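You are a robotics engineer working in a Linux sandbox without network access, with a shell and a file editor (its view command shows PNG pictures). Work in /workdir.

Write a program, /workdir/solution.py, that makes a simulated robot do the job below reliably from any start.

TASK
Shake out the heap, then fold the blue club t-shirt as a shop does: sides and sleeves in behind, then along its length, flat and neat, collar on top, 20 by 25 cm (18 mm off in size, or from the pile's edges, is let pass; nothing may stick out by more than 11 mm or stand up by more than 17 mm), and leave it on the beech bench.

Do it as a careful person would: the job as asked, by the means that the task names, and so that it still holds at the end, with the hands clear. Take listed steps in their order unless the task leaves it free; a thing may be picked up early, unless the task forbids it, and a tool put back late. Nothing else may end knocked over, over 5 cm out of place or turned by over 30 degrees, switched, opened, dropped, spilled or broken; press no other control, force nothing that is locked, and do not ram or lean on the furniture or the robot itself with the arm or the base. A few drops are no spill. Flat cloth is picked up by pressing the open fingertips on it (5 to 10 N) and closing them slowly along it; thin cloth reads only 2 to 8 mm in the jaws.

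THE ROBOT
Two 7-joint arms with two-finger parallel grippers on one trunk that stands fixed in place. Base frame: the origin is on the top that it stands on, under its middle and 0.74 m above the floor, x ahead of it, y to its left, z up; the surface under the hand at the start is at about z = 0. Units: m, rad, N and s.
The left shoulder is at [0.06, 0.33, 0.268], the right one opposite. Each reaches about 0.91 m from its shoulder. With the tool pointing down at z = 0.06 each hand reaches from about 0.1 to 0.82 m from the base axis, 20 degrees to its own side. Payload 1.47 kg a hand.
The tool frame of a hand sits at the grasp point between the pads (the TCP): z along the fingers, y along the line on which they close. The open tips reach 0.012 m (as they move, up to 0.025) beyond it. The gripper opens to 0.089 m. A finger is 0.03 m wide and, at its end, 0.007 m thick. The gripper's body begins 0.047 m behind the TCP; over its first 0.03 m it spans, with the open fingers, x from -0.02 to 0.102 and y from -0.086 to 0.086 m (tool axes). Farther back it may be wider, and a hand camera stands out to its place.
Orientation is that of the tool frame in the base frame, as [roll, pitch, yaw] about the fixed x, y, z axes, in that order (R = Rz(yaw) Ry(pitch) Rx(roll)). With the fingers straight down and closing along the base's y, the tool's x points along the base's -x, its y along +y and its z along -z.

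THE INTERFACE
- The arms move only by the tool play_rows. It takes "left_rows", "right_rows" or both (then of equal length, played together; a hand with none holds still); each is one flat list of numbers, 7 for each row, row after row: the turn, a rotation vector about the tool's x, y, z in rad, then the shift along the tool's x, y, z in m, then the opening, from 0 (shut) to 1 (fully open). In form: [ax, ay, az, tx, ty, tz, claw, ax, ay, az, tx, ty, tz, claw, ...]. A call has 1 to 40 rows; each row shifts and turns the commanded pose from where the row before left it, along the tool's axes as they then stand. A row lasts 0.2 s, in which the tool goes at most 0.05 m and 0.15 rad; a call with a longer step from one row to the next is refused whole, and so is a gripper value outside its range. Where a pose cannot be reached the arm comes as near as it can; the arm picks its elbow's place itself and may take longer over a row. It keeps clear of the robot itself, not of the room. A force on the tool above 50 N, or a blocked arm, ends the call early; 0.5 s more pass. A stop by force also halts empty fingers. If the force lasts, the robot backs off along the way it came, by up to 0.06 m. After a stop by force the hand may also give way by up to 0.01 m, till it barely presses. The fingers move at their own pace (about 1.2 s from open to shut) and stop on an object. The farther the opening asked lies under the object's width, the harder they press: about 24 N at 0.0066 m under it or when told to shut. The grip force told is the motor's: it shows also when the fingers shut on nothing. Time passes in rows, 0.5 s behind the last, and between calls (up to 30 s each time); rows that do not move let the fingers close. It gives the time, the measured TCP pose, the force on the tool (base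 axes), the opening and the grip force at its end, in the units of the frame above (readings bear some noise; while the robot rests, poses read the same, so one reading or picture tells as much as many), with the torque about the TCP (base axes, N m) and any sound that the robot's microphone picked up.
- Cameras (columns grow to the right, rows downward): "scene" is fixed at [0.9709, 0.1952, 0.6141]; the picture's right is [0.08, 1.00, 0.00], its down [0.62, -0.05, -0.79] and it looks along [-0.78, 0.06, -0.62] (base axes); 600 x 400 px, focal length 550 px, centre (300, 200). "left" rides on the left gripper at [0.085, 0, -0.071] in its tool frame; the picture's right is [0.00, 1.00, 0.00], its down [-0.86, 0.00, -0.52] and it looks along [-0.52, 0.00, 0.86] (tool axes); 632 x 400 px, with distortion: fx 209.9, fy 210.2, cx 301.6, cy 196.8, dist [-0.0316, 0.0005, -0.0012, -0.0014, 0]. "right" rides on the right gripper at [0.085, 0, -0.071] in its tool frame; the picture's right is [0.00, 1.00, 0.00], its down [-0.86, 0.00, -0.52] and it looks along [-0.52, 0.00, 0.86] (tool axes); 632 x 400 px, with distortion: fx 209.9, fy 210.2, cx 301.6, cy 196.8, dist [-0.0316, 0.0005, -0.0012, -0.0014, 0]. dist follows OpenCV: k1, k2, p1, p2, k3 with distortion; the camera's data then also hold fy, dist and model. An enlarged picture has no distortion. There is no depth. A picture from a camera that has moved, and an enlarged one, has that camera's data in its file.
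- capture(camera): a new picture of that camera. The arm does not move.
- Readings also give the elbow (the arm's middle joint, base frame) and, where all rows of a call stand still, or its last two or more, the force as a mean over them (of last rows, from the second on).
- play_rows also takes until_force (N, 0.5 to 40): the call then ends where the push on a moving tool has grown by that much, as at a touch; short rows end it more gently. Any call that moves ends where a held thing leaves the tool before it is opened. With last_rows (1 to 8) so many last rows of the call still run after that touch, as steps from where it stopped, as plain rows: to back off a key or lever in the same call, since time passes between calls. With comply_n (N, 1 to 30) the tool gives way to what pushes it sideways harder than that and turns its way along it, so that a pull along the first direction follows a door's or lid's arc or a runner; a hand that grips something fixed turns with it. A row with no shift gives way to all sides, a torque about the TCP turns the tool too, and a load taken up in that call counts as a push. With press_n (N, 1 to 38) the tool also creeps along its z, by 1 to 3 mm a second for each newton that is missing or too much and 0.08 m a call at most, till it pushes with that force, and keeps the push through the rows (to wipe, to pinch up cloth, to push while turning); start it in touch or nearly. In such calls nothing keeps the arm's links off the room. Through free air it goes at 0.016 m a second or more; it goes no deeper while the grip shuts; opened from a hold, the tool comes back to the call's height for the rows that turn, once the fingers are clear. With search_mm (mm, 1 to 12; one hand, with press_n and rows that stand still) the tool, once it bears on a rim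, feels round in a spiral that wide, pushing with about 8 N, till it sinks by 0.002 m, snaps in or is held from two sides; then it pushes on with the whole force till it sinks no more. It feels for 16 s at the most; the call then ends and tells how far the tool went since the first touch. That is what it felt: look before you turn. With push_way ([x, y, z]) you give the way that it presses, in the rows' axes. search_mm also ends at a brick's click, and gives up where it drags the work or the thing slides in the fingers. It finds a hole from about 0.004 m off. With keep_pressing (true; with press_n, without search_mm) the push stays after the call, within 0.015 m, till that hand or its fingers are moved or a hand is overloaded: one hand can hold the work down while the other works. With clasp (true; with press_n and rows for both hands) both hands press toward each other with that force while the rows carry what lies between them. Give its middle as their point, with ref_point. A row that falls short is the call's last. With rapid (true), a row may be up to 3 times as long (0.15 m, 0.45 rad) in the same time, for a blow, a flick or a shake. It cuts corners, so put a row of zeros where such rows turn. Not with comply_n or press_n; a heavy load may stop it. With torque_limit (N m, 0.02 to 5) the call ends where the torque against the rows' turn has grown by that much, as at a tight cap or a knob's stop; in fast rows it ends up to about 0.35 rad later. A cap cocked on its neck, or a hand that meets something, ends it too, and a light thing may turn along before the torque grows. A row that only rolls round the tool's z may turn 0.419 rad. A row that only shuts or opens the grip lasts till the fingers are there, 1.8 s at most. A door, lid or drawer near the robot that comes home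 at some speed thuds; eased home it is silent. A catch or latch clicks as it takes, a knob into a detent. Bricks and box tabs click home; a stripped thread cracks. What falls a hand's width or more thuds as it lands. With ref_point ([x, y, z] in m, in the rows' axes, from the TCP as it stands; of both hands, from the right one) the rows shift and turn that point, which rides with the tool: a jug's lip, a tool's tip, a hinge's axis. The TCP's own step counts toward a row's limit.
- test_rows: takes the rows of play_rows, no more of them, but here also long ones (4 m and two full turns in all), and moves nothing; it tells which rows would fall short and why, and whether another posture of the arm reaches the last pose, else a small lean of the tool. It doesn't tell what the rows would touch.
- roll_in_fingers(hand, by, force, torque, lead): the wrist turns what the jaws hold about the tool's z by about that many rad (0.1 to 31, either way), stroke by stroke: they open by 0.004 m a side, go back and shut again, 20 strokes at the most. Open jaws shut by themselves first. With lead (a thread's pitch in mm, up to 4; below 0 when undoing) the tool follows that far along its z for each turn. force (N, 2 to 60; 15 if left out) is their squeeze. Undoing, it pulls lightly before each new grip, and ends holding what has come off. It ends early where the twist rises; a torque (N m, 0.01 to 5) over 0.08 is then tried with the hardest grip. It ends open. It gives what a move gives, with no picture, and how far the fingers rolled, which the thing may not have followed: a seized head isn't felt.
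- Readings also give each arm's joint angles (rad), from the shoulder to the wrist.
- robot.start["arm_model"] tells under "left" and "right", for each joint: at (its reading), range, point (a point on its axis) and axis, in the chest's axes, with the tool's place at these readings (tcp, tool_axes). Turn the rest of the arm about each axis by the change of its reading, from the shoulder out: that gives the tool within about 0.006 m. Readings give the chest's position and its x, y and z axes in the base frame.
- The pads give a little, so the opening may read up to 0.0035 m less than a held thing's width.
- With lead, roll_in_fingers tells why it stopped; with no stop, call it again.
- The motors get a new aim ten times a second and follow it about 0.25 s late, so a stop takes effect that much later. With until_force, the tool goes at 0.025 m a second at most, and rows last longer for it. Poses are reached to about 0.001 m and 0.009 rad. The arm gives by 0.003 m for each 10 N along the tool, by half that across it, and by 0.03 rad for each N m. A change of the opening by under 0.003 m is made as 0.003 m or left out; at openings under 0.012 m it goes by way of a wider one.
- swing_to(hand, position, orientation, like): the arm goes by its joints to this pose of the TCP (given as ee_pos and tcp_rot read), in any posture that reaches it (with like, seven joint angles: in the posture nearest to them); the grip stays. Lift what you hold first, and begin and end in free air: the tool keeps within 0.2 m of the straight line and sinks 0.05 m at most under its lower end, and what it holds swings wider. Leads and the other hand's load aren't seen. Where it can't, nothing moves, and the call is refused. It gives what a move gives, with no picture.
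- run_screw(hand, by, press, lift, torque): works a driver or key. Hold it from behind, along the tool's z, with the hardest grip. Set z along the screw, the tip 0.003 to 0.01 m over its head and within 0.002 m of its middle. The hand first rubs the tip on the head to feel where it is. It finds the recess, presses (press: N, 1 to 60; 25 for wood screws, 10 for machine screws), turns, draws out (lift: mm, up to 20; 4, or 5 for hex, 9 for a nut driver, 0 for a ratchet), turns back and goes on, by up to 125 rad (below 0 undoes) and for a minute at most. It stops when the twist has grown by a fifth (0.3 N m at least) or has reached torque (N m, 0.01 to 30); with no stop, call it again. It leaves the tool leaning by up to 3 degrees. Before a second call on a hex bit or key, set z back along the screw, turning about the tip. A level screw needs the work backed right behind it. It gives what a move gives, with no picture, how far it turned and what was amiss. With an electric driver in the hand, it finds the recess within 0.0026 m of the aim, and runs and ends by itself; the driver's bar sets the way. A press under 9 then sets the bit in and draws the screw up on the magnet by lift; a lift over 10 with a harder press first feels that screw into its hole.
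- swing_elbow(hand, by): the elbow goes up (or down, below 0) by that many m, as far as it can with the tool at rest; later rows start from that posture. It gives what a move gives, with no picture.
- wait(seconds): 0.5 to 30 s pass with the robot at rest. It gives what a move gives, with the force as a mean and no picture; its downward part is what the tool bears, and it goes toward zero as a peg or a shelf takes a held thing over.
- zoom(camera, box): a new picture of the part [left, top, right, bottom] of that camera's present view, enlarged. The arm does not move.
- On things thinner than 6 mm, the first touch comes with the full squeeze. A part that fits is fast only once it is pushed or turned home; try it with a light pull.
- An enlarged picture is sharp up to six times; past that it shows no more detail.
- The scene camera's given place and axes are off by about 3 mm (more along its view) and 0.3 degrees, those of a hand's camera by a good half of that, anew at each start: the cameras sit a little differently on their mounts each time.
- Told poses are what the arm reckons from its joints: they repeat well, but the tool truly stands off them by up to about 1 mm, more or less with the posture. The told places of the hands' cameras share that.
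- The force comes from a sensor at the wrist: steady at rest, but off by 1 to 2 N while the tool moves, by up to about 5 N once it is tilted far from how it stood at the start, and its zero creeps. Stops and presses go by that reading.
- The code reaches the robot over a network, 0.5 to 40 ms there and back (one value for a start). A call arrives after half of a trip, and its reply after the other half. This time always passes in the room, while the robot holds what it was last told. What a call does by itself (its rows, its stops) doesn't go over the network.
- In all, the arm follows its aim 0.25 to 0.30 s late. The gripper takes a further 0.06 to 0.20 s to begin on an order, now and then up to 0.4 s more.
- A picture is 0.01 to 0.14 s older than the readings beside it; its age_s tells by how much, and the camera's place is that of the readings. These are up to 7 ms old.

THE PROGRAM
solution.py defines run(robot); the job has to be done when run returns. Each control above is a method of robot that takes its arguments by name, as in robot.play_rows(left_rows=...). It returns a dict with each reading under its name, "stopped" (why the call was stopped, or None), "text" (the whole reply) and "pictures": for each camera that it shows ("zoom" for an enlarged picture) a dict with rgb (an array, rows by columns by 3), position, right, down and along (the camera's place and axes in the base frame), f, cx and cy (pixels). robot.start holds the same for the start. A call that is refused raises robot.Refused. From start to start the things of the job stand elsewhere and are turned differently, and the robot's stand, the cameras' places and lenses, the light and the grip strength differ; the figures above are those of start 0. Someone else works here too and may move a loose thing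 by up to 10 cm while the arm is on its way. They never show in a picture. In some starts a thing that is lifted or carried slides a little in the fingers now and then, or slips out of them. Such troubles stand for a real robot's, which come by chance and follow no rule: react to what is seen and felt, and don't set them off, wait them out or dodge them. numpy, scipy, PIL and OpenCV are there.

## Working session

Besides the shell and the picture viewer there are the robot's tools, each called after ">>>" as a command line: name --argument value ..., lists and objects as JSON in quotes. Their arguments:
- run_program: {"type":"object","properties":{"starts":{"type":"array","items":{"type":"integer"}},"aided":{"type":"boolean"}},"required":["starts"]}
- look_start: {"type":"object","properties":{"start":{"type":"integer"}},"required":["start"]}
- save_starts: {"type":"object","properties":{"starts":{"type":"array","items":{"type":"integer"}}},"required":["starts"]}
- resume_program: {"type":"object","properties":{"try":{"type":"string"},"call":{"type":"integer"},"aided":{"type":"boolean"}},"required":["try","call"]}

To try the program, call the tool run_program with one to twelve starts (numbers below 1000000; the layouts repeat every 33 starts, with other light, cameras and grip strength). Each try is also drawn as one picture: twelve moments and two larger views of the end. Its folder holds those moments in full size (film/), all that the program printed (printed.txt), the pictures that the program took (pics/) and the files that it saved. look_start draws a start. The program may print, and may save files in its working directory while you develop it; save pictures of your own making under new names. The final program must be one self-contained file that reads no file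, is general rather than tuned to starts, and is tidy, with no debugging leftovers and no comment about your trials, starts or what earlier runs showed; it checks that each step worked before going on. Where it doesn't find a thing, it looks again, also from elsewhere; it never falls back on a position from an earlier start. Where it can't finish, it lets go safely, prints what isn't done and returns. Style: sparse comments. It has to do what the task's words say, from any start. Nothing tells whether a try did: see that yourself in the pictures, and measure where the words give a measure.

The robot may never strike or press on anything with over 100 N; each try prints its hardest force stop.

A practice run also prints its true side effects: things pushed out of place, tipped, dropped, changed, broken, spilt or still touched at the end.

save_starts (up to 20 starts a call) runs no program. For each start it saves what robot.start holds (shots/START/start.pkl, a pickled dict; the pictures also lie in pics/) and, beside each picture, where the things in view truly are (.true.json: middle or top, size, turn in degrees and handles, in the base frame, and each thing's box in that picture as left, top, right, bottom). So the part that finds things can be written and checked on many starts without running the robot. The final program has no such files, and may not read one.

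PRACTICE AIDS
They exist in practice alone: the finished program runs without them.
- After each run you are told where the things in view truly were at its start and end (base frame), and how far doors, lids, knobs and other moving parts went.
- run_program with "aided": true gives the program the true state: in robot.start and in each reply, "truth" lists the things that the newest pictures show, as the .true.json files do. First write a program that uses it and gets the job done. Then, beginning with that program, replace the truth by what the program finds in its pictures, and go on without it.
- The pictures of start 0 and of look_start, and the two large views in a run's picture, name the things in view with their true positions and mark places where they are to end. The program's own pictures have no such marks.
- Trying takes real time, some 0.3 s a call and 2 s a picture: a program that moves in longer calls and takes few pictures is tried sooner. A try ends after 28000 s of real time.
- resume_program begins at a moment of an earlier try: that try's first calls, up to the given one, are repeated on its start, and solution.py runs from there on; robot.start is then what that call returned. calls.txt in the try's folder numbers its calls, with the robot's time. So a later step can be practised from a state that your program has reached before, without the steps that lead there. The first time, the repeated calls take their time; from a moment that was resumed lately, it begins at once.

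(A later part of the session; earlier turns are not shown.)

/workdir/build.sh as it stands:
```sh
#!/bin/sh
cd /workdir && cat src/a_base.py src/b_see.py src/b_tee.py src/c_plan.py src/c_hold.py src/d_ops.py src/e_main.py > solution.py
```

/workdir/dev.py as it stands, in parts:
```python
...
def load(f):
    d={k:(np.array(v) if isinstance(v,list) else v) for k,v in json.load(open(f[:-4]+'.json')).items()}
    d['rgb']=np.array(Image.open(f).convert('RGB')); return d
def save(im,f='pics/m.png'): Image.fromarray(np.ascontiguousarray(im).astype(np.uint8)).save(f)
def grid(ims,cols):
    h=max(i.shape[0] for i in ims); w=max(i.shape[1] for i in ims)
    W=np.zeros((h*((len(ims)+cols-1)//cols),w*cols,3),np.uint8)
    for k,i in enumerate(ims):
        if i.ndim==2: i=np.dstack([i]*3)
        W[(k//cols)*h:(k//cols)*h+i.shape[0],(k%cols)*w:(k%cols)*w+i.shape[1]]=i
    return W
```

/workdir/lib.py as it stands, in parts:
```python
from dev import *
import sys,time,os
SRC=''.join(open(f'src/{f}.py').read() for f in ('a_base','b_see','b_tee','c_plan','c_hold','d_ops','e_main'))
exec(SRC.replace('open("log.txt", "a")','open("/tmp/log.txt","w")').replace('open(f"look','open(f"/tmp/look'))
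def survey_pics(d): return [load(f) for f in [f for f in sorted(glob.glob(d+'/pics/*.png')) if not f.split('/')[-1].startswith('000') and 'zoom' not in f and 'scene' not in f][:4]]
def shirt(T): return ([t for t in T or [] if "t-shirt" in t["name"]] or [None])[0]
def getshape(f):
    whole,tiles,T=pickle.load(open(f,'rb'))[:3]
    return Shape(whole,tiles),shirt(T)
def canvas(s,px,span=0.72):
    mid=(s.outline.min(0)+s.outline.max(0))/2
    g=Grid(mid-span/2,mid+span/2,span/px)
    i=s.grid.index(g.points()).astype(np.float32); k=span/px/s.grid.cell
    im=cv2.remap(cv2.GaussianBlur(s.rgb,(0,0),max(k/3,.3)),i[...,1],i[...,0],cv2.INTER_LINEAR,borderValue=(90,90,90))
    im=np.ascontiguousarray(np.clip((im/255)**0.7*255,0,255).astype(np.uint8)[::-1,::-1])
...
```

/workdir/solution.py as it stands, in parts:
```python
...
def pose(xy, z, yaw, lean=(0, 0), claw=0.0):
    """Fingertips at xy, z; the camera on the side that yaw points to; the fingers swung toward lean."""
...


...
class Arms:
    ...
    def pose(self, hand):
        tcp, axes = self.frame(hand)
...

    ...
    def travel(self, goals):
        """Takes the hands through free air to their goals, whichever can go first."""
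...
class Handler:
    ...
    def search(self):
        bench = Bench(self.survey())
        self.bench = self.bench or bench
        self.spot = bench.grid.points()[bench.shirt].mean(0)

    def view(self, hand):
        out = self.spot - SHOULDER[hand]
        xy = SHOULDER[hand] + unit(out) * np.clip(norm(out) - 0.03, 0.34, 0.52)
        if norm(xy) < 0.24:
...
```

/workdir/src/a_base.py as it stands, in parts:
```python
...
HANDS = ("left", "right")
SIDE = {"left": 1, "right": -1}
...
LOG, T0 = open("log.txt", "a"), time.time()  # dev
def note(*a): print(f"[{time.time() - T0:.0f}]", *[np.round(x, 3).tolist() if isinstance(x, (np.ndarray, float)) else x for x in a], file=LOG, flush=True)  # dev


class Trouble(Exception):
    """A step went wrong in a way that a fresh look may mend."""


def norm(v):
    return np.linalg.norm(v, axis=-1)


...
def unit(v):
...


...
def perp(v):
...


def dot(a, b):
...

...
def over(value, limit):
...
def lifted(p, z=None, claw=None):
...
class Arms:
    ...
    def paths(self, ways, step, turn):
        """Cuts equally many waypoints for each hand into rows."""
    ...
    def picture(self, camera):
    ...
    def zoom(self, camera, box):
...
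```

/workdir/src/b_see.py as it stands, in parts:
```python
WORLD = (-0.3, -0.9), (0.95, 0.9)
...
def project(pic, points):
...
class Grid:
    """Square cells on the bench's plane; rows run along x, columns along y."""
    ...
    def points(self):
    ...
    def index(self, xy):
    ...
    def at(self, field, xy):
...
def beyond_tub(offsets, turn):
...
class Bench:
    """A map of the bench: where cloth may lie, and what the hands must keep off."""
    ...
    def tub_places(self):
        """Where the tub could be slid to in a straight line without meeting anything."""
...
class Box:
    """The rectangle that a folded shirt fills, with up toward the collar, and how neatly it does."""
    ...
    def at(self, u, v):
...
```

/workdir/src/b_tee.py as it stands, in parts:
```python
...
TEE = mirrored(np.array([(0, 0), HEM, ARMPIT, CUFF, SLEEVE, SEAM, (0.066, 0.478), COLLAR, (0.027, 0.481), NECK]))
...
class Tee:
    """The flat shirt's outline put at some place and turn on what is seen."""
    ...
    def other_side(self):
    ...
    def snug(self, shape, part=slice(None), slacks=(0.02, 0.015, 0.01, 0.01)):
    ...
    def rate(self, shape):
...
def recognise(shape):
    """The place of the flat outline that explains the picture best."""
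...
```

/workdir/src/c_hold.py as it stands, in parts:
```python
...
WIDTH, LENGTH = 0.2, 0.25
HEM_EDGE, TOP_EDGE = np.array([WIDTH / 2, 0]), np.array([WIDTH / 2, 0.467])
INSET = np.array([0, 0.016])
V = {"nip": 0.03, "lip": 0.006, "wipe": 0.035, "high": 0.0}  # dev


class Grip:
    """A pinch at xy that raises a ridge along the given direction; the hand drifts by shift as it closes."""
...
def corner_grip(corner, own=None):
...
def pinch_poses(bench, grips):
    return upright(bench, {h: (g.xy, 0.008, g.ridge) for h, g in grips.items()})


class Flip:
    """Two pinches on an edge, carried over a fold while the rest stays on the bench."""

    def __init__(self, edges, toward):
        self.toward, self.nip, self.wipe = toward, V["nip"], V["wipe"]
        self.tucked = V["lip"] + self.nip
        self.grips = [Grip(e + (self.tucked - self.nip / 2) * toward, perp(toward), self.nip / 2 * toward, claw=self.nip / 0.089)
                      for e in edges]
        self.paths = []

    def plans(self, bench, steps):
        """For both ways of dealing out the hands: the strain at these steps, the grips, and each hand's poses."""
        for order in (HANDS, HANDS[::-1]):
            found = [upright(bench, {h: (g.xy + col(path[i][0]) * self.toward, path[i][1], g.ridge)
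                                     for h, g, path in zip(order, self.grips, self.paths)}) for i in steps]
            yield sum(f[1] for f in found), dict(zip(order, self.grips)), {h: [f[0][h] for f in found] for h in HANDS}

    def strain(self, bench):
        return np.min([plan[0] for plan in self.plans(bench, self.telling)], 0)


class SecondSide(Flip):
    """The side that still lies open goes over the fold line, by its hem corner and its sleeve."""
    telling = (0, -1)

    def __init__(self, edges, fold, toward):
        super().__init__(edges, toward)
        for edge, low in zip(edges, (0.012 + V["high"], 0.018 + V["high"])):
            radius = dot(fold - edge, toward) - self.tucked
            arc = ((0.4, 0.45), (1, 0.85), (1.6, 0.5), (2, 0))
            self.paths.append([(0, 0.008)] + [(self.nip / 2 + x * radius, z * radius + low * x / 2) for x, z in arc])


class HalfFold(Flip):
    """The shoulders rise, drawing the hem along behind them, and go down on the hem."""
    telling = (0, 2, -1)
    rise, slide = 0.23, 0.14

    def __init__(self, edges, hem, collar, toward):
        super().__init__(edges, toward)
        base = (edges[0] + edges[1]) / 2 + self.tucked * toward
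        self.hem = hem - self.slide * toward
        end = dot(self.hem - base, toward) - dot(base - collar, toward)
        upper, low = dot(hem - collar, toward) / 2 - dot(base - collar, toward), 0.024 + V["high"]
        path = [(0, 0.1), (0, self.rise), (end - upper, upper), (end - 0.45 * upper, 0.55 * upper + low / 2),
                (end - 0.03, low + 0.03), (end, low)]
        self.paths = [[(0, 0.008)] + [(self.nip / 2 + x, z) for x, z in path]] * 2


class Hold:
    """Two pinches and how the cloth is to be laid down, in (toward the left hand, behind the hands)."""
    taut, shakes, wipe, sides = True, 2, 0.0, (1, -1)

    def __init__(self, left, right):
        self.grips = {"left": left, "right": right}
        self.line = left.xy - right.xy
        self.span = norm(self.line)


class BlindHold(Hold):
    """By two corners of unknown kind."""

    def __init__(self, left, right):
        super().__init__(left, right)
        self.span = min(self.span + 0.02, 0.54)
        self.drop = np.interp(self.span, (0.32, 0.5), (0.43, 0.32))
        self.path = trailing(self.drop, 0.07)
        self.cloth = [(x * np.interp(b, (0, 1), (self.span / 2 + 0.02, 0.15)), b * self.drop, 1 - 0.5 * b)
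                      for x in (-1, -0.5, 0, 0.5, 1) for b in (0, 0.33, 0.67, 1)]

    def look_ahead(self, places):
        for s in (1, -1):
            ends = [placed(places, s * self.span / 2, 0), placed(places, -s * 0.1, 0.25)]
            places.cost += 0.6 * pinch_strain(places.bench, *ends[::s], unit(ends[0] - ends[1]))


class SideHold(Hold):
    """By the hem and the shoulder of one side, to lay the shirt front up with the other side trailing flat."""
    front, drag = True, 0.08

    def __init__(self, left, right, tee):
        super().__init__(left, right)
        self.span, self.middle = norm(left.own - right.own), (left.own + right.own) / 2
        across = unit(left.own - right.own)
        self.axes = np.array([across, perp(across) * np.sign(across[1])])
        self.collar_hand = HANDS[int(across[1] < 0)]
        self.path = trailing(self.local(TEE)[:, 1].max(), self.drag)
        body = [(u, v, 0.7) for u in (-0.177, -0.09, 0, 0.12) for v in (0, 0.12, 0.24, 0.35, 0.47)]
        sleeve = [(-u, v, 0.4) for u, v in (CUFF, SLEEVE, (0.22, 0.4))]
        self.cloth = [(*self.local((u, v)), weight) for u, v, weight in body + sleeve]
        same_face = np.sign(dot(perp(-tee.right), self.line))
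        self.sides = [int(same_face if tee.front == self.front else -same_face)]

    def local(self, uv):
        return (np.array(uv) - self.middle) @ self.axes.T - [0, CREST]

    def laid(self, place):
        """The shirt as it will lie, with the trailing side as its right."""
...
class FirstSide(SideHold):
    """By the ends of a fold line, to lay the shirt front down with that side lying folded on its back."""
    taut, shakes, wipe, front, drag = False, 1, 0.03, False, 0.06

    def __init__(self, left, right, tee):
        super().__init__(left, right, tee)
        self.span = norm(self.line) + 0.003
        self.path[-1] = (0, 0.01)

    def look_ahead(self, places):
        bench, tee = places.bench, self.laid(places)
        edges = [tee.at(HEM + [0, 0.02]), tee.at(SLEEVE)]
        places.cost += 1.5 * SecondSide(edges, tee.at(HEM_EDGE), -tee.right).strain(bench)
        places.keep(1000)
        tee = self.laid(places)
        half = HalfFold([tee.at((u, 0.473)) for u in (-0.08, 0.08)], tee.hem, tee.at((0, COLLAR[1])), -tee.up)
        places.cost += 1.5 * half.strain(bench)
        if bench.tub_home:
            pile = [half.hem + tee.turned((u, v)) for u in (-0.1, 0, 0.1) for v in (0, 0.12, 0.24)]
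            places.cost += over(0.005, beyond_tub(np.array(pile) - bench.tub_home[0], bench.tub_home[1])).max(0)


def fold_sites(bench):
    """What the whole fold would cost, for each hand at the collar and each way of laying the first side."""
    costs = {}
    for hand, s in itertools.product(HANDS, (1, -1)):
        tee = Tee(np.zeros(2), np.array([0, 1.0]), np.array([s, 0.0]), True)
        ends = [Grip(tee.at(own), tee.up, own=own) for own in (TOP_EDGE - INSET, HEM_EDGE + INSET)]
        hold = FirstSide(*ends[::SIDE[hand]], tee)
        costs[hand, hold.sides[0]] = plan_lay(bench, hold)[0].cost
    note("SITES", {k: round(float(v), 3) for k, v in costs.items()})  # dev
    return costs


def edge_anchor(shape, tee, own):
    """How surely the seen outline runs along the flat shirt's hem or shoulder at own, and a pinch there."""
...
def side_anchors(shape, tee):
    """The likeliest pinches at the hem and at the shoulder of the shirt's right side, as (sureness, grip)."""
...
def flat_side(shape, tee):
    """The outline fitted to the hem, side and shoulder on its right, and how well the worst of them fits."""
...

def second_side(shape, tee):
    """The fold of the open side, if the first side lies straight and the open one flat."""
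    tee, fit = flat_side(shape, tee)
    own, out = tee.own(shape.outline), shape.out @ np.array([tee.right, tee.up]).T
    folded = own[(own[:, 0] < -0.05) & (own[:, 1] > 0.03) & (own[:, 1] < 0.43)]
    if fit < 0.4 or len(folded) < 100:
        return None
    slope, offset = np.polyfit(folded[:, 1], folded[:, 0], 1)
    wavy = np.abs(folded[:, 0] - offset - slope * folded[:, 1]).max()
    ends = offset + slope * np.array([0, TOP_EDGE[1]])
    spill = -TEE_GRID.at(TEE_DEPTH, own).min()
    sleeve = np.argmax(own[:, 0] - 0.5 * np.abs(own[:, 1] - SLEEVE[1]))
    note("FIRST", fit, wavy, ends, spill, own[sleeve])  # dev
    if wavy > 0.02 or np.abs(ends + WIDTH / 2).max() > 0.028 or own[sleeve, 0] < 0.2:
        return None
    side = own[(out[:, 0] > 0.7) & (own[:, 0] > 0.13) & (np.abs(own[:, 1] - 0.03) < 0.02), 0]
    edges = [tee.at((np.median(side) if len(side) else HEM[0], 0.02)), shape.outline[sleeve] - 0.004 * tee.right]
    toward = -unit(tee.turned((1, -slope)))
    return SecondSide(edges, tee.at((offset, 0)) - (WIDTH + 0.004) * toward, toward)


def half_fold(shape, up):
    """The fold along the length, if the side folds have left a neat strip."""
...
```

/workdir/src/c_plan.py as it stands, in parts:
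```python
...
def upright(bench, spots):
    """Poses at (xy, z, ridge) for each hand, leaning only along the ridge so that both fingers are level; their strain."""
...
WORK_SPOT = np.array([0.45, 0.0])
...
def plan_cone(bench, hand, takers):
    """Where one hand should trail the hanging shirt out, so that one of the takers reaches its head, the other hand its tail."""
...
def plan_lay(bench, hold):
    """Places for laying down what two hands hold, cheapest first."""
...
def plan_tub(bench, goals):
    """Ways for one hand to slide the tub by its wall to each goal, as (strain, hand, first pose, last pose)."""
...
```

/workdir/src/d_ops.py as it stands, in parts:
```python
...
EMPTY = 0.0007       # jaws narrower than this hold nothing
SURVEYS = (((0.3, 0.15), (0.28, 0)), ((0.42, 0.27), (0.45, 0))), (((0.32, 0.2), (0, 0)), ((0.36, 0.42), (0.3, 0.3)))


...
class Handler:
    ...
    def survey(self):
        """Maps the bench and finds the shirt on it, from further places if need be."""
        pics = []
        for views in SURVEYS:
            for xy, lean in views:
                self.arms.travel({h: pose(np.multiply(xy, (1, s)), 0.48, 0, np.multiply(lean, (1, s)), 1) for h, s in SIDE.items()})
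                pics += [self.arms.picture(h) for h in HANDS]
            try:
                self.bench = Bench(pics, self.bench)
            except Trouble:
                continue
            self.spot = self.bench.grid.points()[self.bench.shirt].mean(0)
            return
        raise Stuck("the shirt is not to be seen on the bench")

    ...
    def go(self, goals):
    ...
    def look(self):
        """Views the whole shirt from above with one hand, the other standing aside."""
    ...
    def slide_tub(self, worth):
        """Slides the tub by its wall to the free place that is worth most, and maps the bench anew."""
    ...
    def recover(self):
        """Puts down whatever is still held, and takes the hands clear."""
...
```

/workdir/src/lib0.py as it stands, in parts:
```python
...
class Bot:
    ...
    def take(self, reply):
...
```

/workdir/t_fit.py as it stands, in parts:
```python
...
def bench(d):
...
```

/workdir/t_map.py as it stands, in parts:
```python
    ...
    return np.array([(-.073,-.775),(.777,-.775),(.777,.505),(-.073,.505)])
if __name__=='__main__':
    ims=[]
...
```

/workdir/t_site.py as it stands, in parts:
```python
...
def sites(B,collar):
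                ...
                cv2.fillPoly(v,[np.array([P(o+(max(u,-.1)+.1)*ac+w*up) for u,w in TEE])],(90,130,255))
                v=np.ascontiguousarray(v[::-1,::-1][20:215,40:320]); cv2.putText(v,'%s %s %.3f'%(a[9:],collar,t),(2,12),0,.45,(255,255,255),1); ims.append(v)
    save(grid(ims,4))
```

```bash
cd /workdir && python3 - <<'EOF'
import re
def sub(f,a,b):
    s=open(f).read(); assert s.count(a)==1,(f,a,s.count(a)); open(f,'w').write(s.replace(a,b))
sub('src/a_base.py','''    """A step went wrong in a way that a fresh look may mend."""
''','''    """A step went wrong in a way that a fresh look may mend."""


class Stuck(Exception):
    """The job cannot go on."""
''')
f='src/c_hold.py'
sub(f,'''V = {"nip": 0.03, "lip": 0.006, "wipe": 0.035, "high": 0.0}  # dev
''','''V = {"nip": 0.03, "lip": 0.006, "wipe": 0.035, "high": 0.0, "loose": 0.2, "wipe1": 0.03}  # dev
Plan = namedtuple("Plan", "cost grips ways")
''')
sub(f,'''    return upright(bench, {h: (g.xy, 0.008, g.ridge) for h, g in grips.items()})
''','''    poses, cost = upright(bench, {h: (g.xy, 0.008, g.ridge) for h, g in grips.items()})
    return {h: lifted(p, claw=grips[h].claw) for h, p in poses.items()}, cost
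''')
sub(f,'''    """Two pinches on an edge, carried over a fold while the rest stays on the bench."""

''','''    """Two pinches on an edge, carried over a fold while the rest stays on the bench."""
    hem = None

''')
sub(f,'''    def plans(self, bench, steps):
        """For both ways of dealing out the hands: the strain at these steps, the grips, and each hand's poses."""
''','''    def dealt(self, bench, steps):
        """For both ways of dealing out the hands: the strain at these steps, the grips, and each hand's poses."""
''')
sub(f,'''            yield sum(f[1] for f in found), dict(zip(order, self.grips)), {h: [f[0][h] for f in found] for h in HANDS}

    def strain(self, bench):
        return np.min([plan[0] for plan in self.plans(bench, self.telling)], 0)
''','''            yield Plan(sum(f[1] for f in found), dict(zip(order, self.grips)), {h: [f[0][h] for f in found] for h in HANDS})

    def strain(self, bench):
        return np.min([plan.cost for plan in self.dealt(bench, self.telling)], 0)

    def plans(self, bench):
        steps = range(len(self.paths[0]))
        found = sorted(self.dealt(bench, steps), key=lambda plan: plan.cost)
        for plan, hand in itertools.product(found, HANDS):
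            plan.ways[hand][0][6] = plan.grips[hand].claw
        return [plan for plan in found if plan.cost < 0.08 * len(steps)]
''')
sub(f,'''    telling = (0, -1)
''','''    kind, telling = "second", (0, -1)
''')
sub(f,'''    telling = (0, 2, -1)
''','''    kind, telling = "half", (0, 2, -1)
''')
sub(f,'''class Hold:
''','''class Cone:
    """One pinch to hang the shirt from."""
    kind = "cone"

    def __init__(self, hand, grip):
        self.hand, self.grips = hand, {hand: grip}
        self.sort = self.kind, hand

    def plans(self, bench):
        return plan_cone(bench, self.hand, HANDS)


class Hold:
''')
sub(f,'''        self.span = norm(self.line)

''','''        self.span = norm(self.line)

    def plans(self, bench):
        return plan_lay(bench, self)

''')
sub(f,'''    """By two corners of unknown kind."""

''','''    """By two corners of unknown kind."""
    kind = sort = "blind"

''')
sub(f,'''    front, drag = True, 0.08

    def __init__(self, left, right, tee):
''','''    kind, front, drag = "side", True, 0.08

    def __init__(self, left, right, tee, swap=False):
''')
sub(f,'''        self.collar_hand = HANDS[int(across[1] < 0)]
''','''        self.collar_hand = HANDS[(across[1] < 0) != swap]
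'''.replace("(across[1] < 0) != swap","bool(across[1] < 0) != swap"))
sub(f,'''        self.sides = [int(same_face if tee.front == self.front else -same_face)]
''','''        self.sides = [int(same_face if tee.front == self.front else -same_face)]
        self.site = self.collar_hand, -self.sides[0] if swap else self.sides[0]
        self.sort = self.site, swap
''')
sub(f,'''    """By the hem and the shoulder of one side, to lay the shirt front up with the other side trailing flat."""
''','''    """By the hem and the shoulder of one side, to lay the shirt front up with the other side trailing flat.

    With swap it is laid so that the hands can change ends for the next hold."""
''')
sub(f,'''    taut, shakes, wipe, front, drag = False, 1, 0.03, False, 0.06
''','''    kind, taut, shakes, wipe, front, drag = "first", False, 1, 0.03, False, 0.06
''')
sub(f,'''        self.path[-1] = (0, 0.01)
''','''        self.path[-1] = (0, 0.01)
        self.wipe = V["wipe1"]  # dev
''')
sub(f,'''        costs[hand, hold.sides[0]] = plan_lay(bench, hold)[0].cost
''','''        costs[hold.site] = plan_lay(bench, hold)[0].cost
''')
sub(f,'''def second_side(shape, tee):
''','''def first_sides(shape, tee):
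    """The holds at the fold line of the right side, if that side lies flat and square."""
    tee, fit = flat_side(shape, tee)
    sure, grips = zip(*(edge_anchor(shape, tee, own) for own in (HEM_EDGE, TOP_EDGE)))
    note("  fold line", fit, np.array(sure))  # dev
    return [FirstSide(*grips[::s], tee) for s in (1, -1) if fit > 0.5 and min(sure) > 0.75]


def second_side(shape, tee):
''')
EOF
cat > src/e_main.py <<'EOF'


CRAMPED = 0.13       # cost of the best folding site beyond which the tub is in the way
MOST_MOVES = 45


class Folder(Handler):
    """Decides from each look what to do next."""

    def __init__(self, robot):
        super().__init__(robot)
        self.sites, self.tee, self.done, self.failed, self.slides = None, None, [None], [], 0

    def survey(self):
        super().survey()
        self.sites = None

    def make_room(self):
        """Finds where the folds can be made, sliding the tub aside if there is no such place."""
        while self.sites is None:
            self.sites = fold_sites(self.bench)
            if min(self.sites.values()) > CRAMPED and self.bench.tub and self.slides < 3:
                self.slides += 1
                self.bench.tub_home = self.bench.tub_home or self.bench.tub
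                self.slide_tub(lambda xy: norm(xy - WORK_SPOT))

    def restore_tub(self):
        for _ in range(4):
            home = self.bench and self.bench.tub_home
            if not home:
                return True
            try:
                self.survey()
                if self.bench.tub and norm(self.bench.tub[0] - home[0]) < 0.03:
                    return True
                if self.bench.tub:
                    self.slide_tub(lambda xy: -10 * norm(xy - home[0]))
            except (Trouble, self.arms.robot.Refused) as trouble:
                note("TROUBLE", str(trouble))  # dev
                self.recover()
        return False

    def repeats(self, kind):
        return len(list(itertools.takewhile(lambda k: k == kind, self.done[::-1])))

    def detour(self, site):
        """What folding at this site costs over the best one, counted in moves."""
        return 30 * (self.sites[site] - min(self.sites.values()))

    def identify(self, shape):
        """How the shirt lies, if that can be told."""
        if self.done[-1] in ("first", "second"):
            tee = self.tee.snug(shape)
            tee.rate(shape)
            note("  expected", tee.score, tee.spill, tee.front)  # dev
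            if tee.spill < 0.006:
                return tee
        if self.done[-1] not in ("cone", None) and shape.area > 0.07:
            tee = recognise(shape)
            note("  tee", tee.score, tee.front, tee.printed * 1e3)  # dev
            if tee.score > 0.6:
                return tee

    def folds(self, shape, tee):
        """The folds that the shirt is ready for."""
        if self.done[-1] == "second":
            yield half_fold(shape, self.tee.up)
        elif self.done[-1] == "first" and tee:
            yield second_side(shape, self.tee)
        if tee and tee.front:
            holds = [hold for side in (tee, tee.other_side()) for hold in first_sides(shape, side)]
            for hold in sorted(holds, key=lambda hold: self.sites[hold.site]):
                note("  first", hold.site, self.detour(hold.site), float(pinch_poses(self.bench, hold.grips)[1]))  # dev
                if self.detour(hold.site) < 1.2 and pinch_poses(self.bench, hold.grips)[1] < 0.07:
                    yield hold

    def side_holds(self, shape, tee):
        """Holds by one side, each with the number of moves that the job is then likely to take."""
        doubt = np.interp(tee.score, (0.6, 0.85), (1, 0)) * (self.done[-1] not in ("first", "second"))
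        for side in (tee, tee.other_side()):
            for (a, hem), (b, top) in itertools.product(*side_anchors(shape, side)):
                for pair, swap in itertools.product(((hem, top), (top, hem)), (False, True)):
                    hold = SideHold(*pair, side, swap)
                    hand, turn = hold.site
                    ahead = min(self.detour((hand, turn)), 1 + self.detour((hand, -turn)), 2.5)
                    if min(a, b) > 0.25:
                        yield 4 + ahead + doubt + 2 * (1 - min(a, b)) + 0.5 * (1 - max(a, b)) + 0.7 * over(self.repeats("side"), 2), hold

    def blind_holds(self, shape):
        """Holds by corners, the farther from where the shirt last hung the better."""
        corners, held = shape.corners, self.held
        if len(held) == 2:
            depths = [abs(dot(c.xy - held[0], perp(unit(held[0] - held[1])))) for c in corners]
        else:
            depths = [norm(c.xy - (held[0] if held else shape.middle)) for c in corners]
        ends = [min(corners, key=lambda c: norm(c.xy - xy)) for xy in held]
        for corner, depth in zip(corners, depths):
            stale = 1 - (depth / max(depths)) ** 3 * np.interp(corner.turn, (0.6, 1.5), (0.7, 1))
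            for hand in HANDS:
                yield 6.5 + stale, Cone(hand, corner_grip(corner))
            for end, s in itertools.product(ends, (1, -1)):
                span = norm(corner.xy - end.xy)
                if len(held) == 1:
                    moves = 5.3 + np.interp(span, (0.3, 0.4, 0.5), (9, 2.2, 0))
                else:
                    moves = 5.9 + np.interp(span, (0.15, 0.28, 0.38, 0.5), (9, 0, 0, 0.3)) + 20 * over(0.17, depth) + 0.4 * (self.repeats("blind") - 1)
                if moves < 8:
                    yield moves + 2 * stale, BlindHold(*(corner_grip(c) for c in (corner, end)[::s]))

    def spreads(self, shape, tee):
        """The holds that may open the shirt further, most promising first."""
        queue, laying = [], {}
        for moves, hold in [*self.blind_holds(shape), *(self.side_holds(shape, tee) if tee else ())]:
            cost = pinch_poses(self.bench, hold.grips)[1]
            tried = sum(norm(g.xy - xy) < 0.015 for g in hold.grips.values() for xy in self.failed)
            if cost < (0.25 if hold.kind == "cone" else 0.1):
                queue.append((moves + 15 * cost + 0.6 * tried, hold))
        while queue:
            queue.sort(key=lambda option: option[0] + 6 * laying.get(option[1].sort, 0))
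            hold = queue[0][1]
            if hold.sort in laying:
                note("  option", hold.sort, float(queue[0][0]), float(laying[hold.sort]), *[x for g in hold.grips.values() for x in (g.xy, g.own)])  # dev
                yield queue.pop(0)[1]
            else:
                laying[hold.sort] = hold.plans(self.bench)[0].cost
                note("    planned", hold.sort, float(queue[0][0]), float(laying[hold.sort]))  # dev

    def act(self, shape):
        """Makes the best move that the arms can reach."""
        V.update({k: v[RNG.integers(len(v))] for k, v in VARIANTS.items()})  # dev
        tee = self.identify(shape)
        for hold in itertools.islice(itertools.chain(filter(None, self.folds(shape, tee)), self.spreads(shape, tee)), 16):
            make = self.flip if isinstance(hold, Flip) else self.cone if isinstance(hold, Cone) else self.carry
            for plan in hold.plans(self.bench)[:3]:
                note("  try", hold.kind, float(plan.cost), *(plan[1:] if isinstance(plan, Place) else [x for w in plan.ways.values() for x in (w[0], w[-1])]))  # dev
                try:
                    if not make(hold, plan):
                        continue
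                except Trouble:
                    self.failed += [g.xy for g in getattr(plan, "grips", hold.grips).values()]
                    raise
                note("DID", hold.kind, self.arms.state["clock"], V if hold.kind in ("first", "second", "half") else "")  # dev
                if hold.kind == "first":
                    self.tee = hold.laid(plan)
                self.done, self.failed = self.done + [hold.kind], []
                return
        raise Trouble("no part of the shirt is within reach")

    def finished(self, shape):
        box = Box(shape, -self.tee.up)
        note("PILE", box.size, box.proud, box.filled, len(shape.orange), len(shape.white))  # dev
        return np.abs(box.size - [WIDTH, LENGTH]).max() < 0.016 and box.proud.max() < 0.01 and len(shape.orange) > 20

    def side_views(self):  # dev
        pic = self.arms.picture("scene")  # dev
        c = np.clip(project(pic, np.r_[self.spot, 0]), (105, 70), (495, 330))  # dev
        self.arms.zoom("scene", [*(c - (105, 70)), *(c + (105, 70))])  # dev

    def work(self):
        for _ in range(MOST_MOVES):
            try:
                if self.bench is None:
                    self.survey()
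                self.make_room()
                shape = self.look()
                self.make_room()
                if self.done[-1] in ("first", "second", "half"): self.side_views()  # dev
                if self.done[-1] == "half" and self.finished(shape):
                    note("GOOD")  # dev
                    if not AGAIN or time.time() - T0 > LIMIT - 1500:  # dev
                        return True
                if time.time() - T0 > LIMIT + 900 * (self.done[-1] in ("first", "second")): break  # dev
                self.act(shape)
            except (Trouble, self.arms.robot.Refused) as trouble:
                note("TROUBLE", str(trouble))  # dev
                self.recover()
        return False


LIMIT, AGAIN = 4500, True  # dev
VARIANTS = {"nip": (0.022, 0.03, 0.04), "wipe": (0.02, 0.04), "high": (0, 0.008), "loose": (0.2, 0.4), "wipe1": (0.025, 0.04)}  # dev
def run(robot):
    global RNG; RNG = np.random.default_rng(int(abs(robot.start["pictures"]["scene"]["position"][0]) * 1e5))  # dev
    folder = Folder(robot)
    try:
        if not folder.work():
            print("Not done: the shirt is not folded neatly.")
        if not folder.restore_tub():
            print("Not done: the tub is not back in its place.")
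    except Stuck as stuck:
        print(f"Not done: {stuck}.")
EOF
cat > t_sites.py <<'EOF'
from lib import *
from t_map import true_bench
def bench_of(d):
    c='/tmp/bench2_%s.pkl'%d.replace('/','_')
    if os.path.exists(c):
        B=Bench.__new__(Bench); B.__dict__=pickle.load(open(c,'rb')); B.grid=Grid(*WORLD,.005); return B
    B=Bench(survey_pics(d)); pickle.dump({k:v for k,v in B.__dict__.items() if k!='grid'},open(c,'wb')); return B
def moved(B,to):
    import copy; B=copy.copy(B); xy=B.grid.points()
    was=beyond_tub(xy-B.tub[0],B.tub[1])<.06; now=beyond_tub(xy-to,B.tub[1])<.004
    B.free=(B.free|was&B.top)&~(beyond_tub(xy-to,B.tub[1])<.012); B.solid=B.solid&~was|now
    B.room_field,B.air_field=B.grid.depth(B.free),B.grid.depth(~B.solid); B.tub=[to,B.tub[1]]; return B
def park(B):
    goals=B.tub_places(); plans=[]
    for cost,hand,first,last in plan_tub(B,goals):
        c=cost-norm(goals-WORK_SPOT); plans.append((c.min(),cost[c.argmin()],hand,goals[c.argmin()]))
    return min(plans,key=lambda p:p[0])
def draw(B,txt,polys=()):
    v=np.ascontiguousarray(np.dstack([B.solid*120,B.free*120,B.free*0]).astype(np.uint8)); P=lambda p: tuple(int(x) for x in B.grid.index(p)[::-1])
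    for pts,c in polys: cv2.fillPoly(v,[np.array([P(p) for p in pts])],c)
    v=np.ascontiguousarray(v[::-1,::-1][20:250,40:350]); cv2.putText(v,txt,(2,12),0,.45,(255,255,255),1); return v
def best_site(B,site):
    for hand,s in itertools.product(HANDS,(1,-1)):
        tee=Tee(np.zeros(2),np.array([0,1.0]),np.array([s,0.0]),True)
        ends=[Grip(tee.at(own),tee.up,own=own) for own in (TOP_EDGE-INSET,HEM_EDGE+INSET)]
        hold=FirstSide(*ends[::SIDE[hand]],tee)
        if hold.site==site: return hold.laid(plan_lay(B,hold)[0])
if __name__=='__main__':
    ims=[]
    for d in [d for a in sys.argv[1:] for d in sorted(glob.glob('runs/'+a))]:
        B=bench_of(d); t=time.time(); S=fold_sites(B); print(d,{k[0][0]+str(k[1]):round(float(v),3) for k,v in S.items()},round(time.time()-t,1))
        if min(S.values())>CRAMPED:
            p=park(B); B.tub_home=B.tub; B=moved(B,p[3]); S=fold_sites(B); print('   parked',p,B.tub_home[0],{k[0][0]+str(k[1]):round(float(v),3) for k,v in S.items()})
        site=min(S,key=S.get); tee=best_site(B,site)
        ims.append(draw(B,'%s %s %.3f'%(d[14:],site,S[site]),[(tee.at(np.c_[np.maximum(TEE[:,0],-.1),TEE[:,1]]),(90,130,255))]))
    save(grid(ims,6))
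EOF
python3 t_sites.py '012_start*' '013_start*'
```

```text
runs/012_start0 {'l1': 0.149, 'l-1': 0.246, 'r-1': 0.034, 'r1': 0.126} 5.3
runs/012_start1 {'l1': 0.001, 'l-1': 0.01, 'r-1': 0.038, 'r1': 0.004} 5.1
runs/012_start12 {'l1': 0.082, 'l-1': 0.19, 'r-1': 0.035, 'r1': 0.056} 4.6
runs/012_start13 {'l1': 0.041, 'l-1': 0.164, 'r-1': 0.032, 'r1': 0.03} 4.8
runs/012_start14 {'l1': 0.172, 'l-1': 0.298, 'r-1': 0.13, 'r1': 0.199} 5.3
runs/012_start2 {'l1': 0.168, 'l-1': 0.297, 'r-1': 0.507, 'r1': 0.308} 5.4
   parked (np.float64(-0.5971809018248155), np.float64(0.0), 'right', array([ 0.19499997, -0.54000002])) [ 0.228 -0.5  ] {'l1': 0.133, 'l-1': 0.227, 'r-1': 0.415, 'r1': 0.288}
runs/012_start3 {'l1': 0.308, 'l-1': 0.409, 'r-1': 0.497, 'r1': 0.405} 4.7
   parked (np.float64(-0.571182981844087), np.float64(0.0), 'right', array([ 0.31500001, -0.555     ])) [ 0.32  -0.488] {'l1': 0.198, 'l-1': 0.326, 'r-1': 0.402, 'r1': 0.312}
runs/012_start4 {'l1': 0.002, 'l-1': 0.033, 'r-1': 0.109, 'r1': 0.005} 5.1
runs/012_start5 {'l1': 0.0, 'l-1': 0.01, 'r-1': 0.032, 'r1': 0.0} 4.9
runs/012_start6 {'l1': 0.213, 'l-1': 0.324, 'r-1': 0.499, 'r1': 0.312} 5.0
   parked (np.float64(-0.6264184097171739), np.float64(0.0), 'right', array([ 0.26999999, -0.60000002])) [ 0.288 -0.548] {'l1': 0.162, 'l-1': 0.26, 'r-1': 0.439, 'r1': 0.312}
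runs/012_start7 {'l1': 0.014, 'l-1': 0.033, 'r-1': 0.121, 'r1': 0.05} 5.4
runs/012_start9 {'l1': 0.12, 'l-1': 0.194, 'r-1': 0.034, 'r1': 0.073} 5.3
runs/013_start10 {'l1': 0.58, 'l-1': 0.486, 'r-1': 0.561, 'r1': 0.645} 5.2
   parked (np.float64(-0.5474486485006003), np.float64(0.0), 'right', array([ 0.35999997, -0.54000002])) [ 0.332 -0.428] {'l1': 0.312, 'l-1': 0.39, 'r-1': 0.426, 'r1': 0.422}
runs/013_start11 {'l1': 0.071, 'l-1': 0.067, 'r-1': 0.256, 'r1': 0.115} 5.3
runs/013_start16 {'l1': 0.186, 'l-1': 0.296, 'r-1': 0.125, 'r1': 0.183} 5.3
runs/013_start18 {'l1': 0.126, 'l-1': 0.229, 'r-1': 0.035, 'r1': 0.067} 5.3
runs/013_start19 {'l1': 0.551, 'l-1': 0.523, 'r-1': 0.562, 'r1': 0.574} 5.3
   parked (np.float64(-0.5239274909141785), np.float64(0.0), 'right', array([ 0.33      , -0.51000001])) [ 0.36  -0.464] {'l1': 0.324, 'l-1': 0.419, 'r-1': 0.562, 'r1': 0.385}
runs/013_start20 {'l1': 0.075, 'l-1': 0.181, 'r-1': 0.032, 'r1': 0.029} 5.1
runs/013_start21 {'l1': 0.087, 'l-1': 0.23, 'r-1': 0.085, 'r1': 0.102} 5.1
runs/013_start23 {'l1': 0.228, 'l-1': 0.348, 'r-1': 0.476, 'r1': 0.33} 5.2
   parked (np.float64(-0.6074537307874015), np.float64(0.0), 'right', array([ 0.23999996, -0.57000002])) [ 0.268 -0.512] {'l1': 0.161, 'l-1': 0.277, 'r-1': 0.417, 'r1': 0.296}
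runs/013_start25 {'l1': 0.584, 'l-1': 0.496, 'r-1': 0.565, 'r1': 0.631} 5.1
   parked (np.float64(-0.5353970526678612), np.float64(0.0), 'right', array([ 0.34499998, -0.525     ])) [ 0.328 -0.416] {'l1': 0.325, 'l-1': 0.396, 'r-1': 0.43, 'r1': 0.426}
runs/013_start26 {'l1': 0.57, 'l-1': 0.493, 'r-1': 0.551, 'r1': 0.632} 5.1
   parked (np.float64(-0.49811529973553514), np.float64(0.005000000000000001), 'right', array([ 0.35999997, -0.495     ])) [ 0.392 -0.432] {'l1': 0.397, 'l-1': 0.434, 'r-1': 0.48, 'r1': 0.509}
runs/013_start28 {'l1': 0.316, 'l-1': 0.355, 'r-1': 0.124, 'r1': 0.199} 5.2
runs/013_start32 {'l1': 0.518, 'l-1': 0.532, 'r-1': 0.563, 'r1': 0.626} 5.1
   parked (np.float64(-0.5326584327767179), np.float64(0.0), 'right', array([ 0.35999997, -0.525     ])) [ 0.368 -0.46 ] {'l1': 0.309, 'l-1': 0.462, 'r-1': 0.446, 'r1': 0.434}
```

View /workdir/pics/m.png

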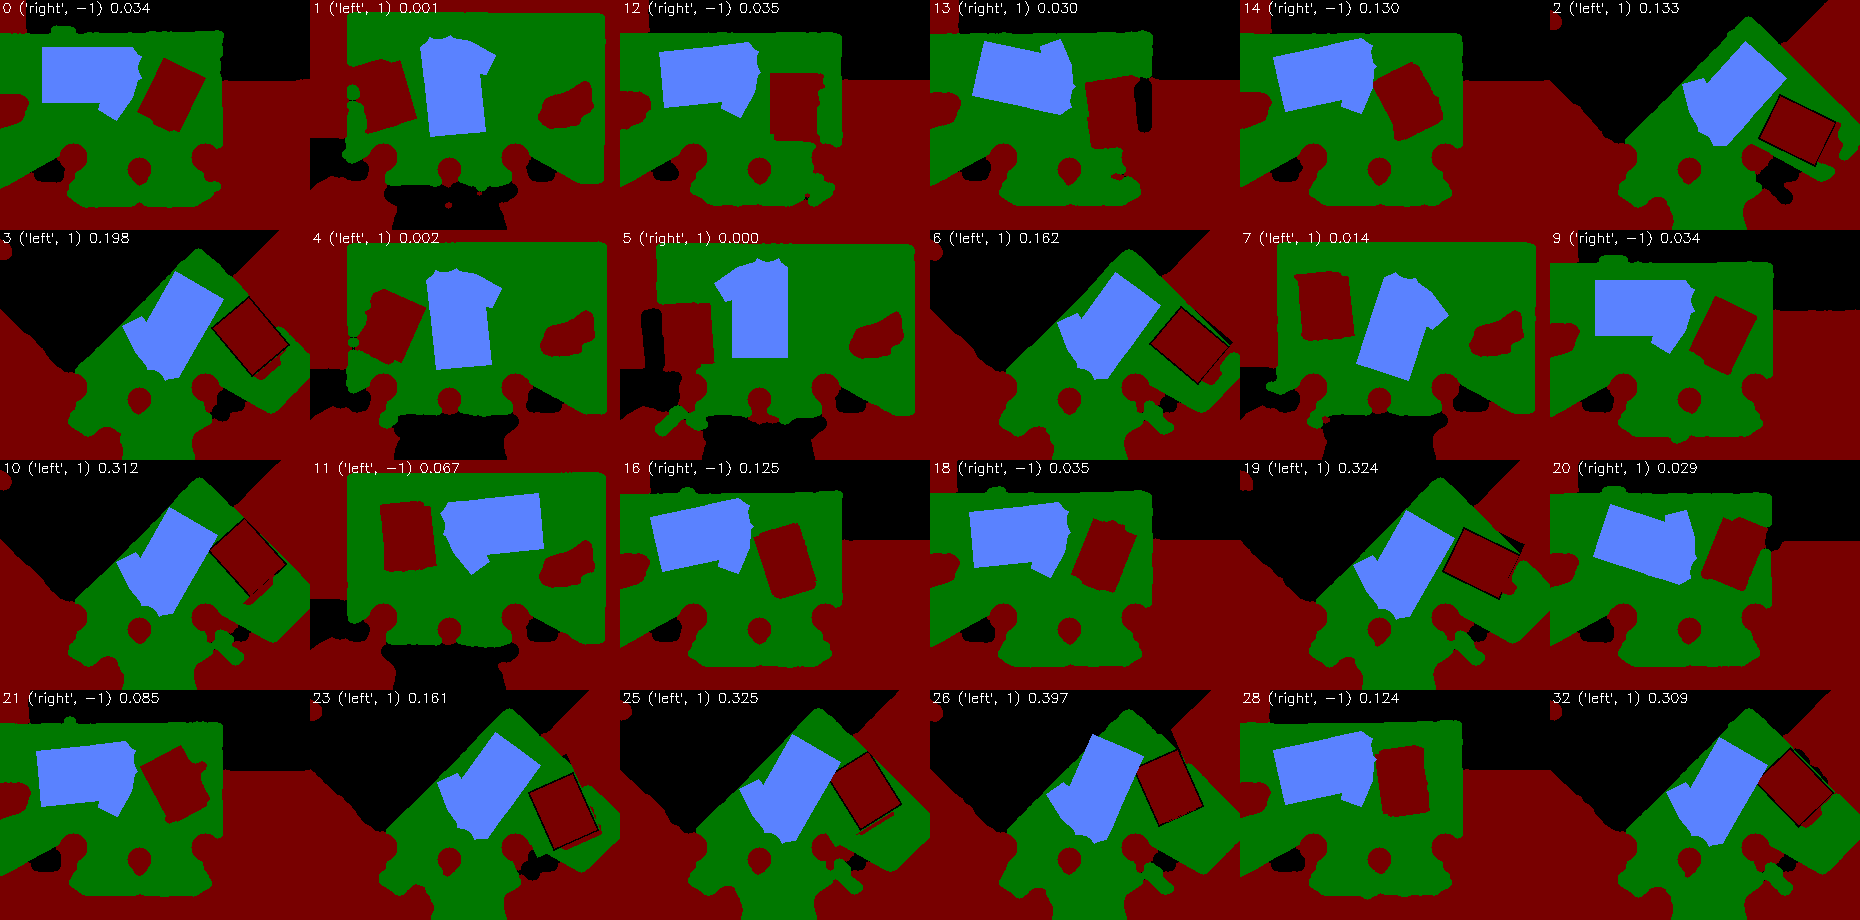

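```bash
cd /workdir && python3 - <<'EOF'
def sub(f,a,b):
    s=open(f).read(); assert s.count(a)==1,(f,a,s.count(a)); open(f,'w').write(s.replace(a,b))
f='src/d_ops.py'
sub(f,'''SURVEYS = (((0.3, 0.15), (0.28, 0)), ((0.42, 0.27), (0.45, 0))), (((0.32, 0.2), (0, 0)), ((0.36, 0.42), (0.3, 0.3)))
''','''# Poses of the left hand from which the bench is viewed; the right hand mirrors them.
SURVEYS = np.array([[pose((0.3, 0.15), 0.48, 0, (0.28, 0), 1), pose((0.42, 0.27), 0.48, 0, (0.45, 0), 1),
                     pose((0.28, 0.59), 0.46, 0.5, (0.1, 0.15), 1)],
                    [pose((0.36, 0.42), 0.48, 0.3, (0.4, 0.2), 1), pose((0.32, 0.2), 0.48, 0, (0, 0), 1),
                     pose((0.45, 0.15), 0.42, -0.4, (0.5, -0.2), 1)]])
''')
sub(f,'''            for xy, lean in views:
                self.arms.travel({h: pose(np.multiply(xy, (1, s)), 0.48, 0, np.multiply(lean, (1, s)), 1) for h, s in SIDE.items()})
''','''            for p in views:
                self.go({h: p * [1, s, 1, s, 1, s, 1] for h, s in SIDE.items()})
''')
f='src/e_main.py'
sub(f,'''CRAMPED = 0.13 ''','''CRAMPED = 0.06 ''')
sub(f,'''            if min(self.sites.values()) > CRAMPED and self.bench.tub and self.slides < 3:
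                self.slides += 1
                self.bench.tub_home = self.bench.tub_home or self.bench.tub
                self.slide_tub(lambda xy: norm(xy - WORK_SPOT))
''','''            bench = self.bench
            home = bench.tub_home or bench.tub
            if min(self.sites.values()) > CRAMPED and bench.tub and norm(bench.tub[0] - home[0]) < 0.04 and self.slides < 3:
                self.slides, bench.tub_home = self.slides + 1, home
                self.slide_tub(lambda xy: dot(xy, unit(home[0] - WORK_SPOT)))
''')
sub('lib.py',"[:4]]","[:n]]"); sub('lib.py',"def survey_pics(d)","def survey_pics(d,n=4)")
EOF
./build.sh && cat >> solution.py <<'EOF'
def run(robot):
    f=Folder(robot); f.survey()
    T=lambda: note("truth",[(t["centre"],t.get("yaw")) for t in f.arms.truth if "tub" in t["name"]])
    T(); f.make_room(); T()
    print(f.restore_tub()); T()
EOF
python3 -c "
import ast;ast.parse(open('solution.py').read())"
```

```text
(no output)
```

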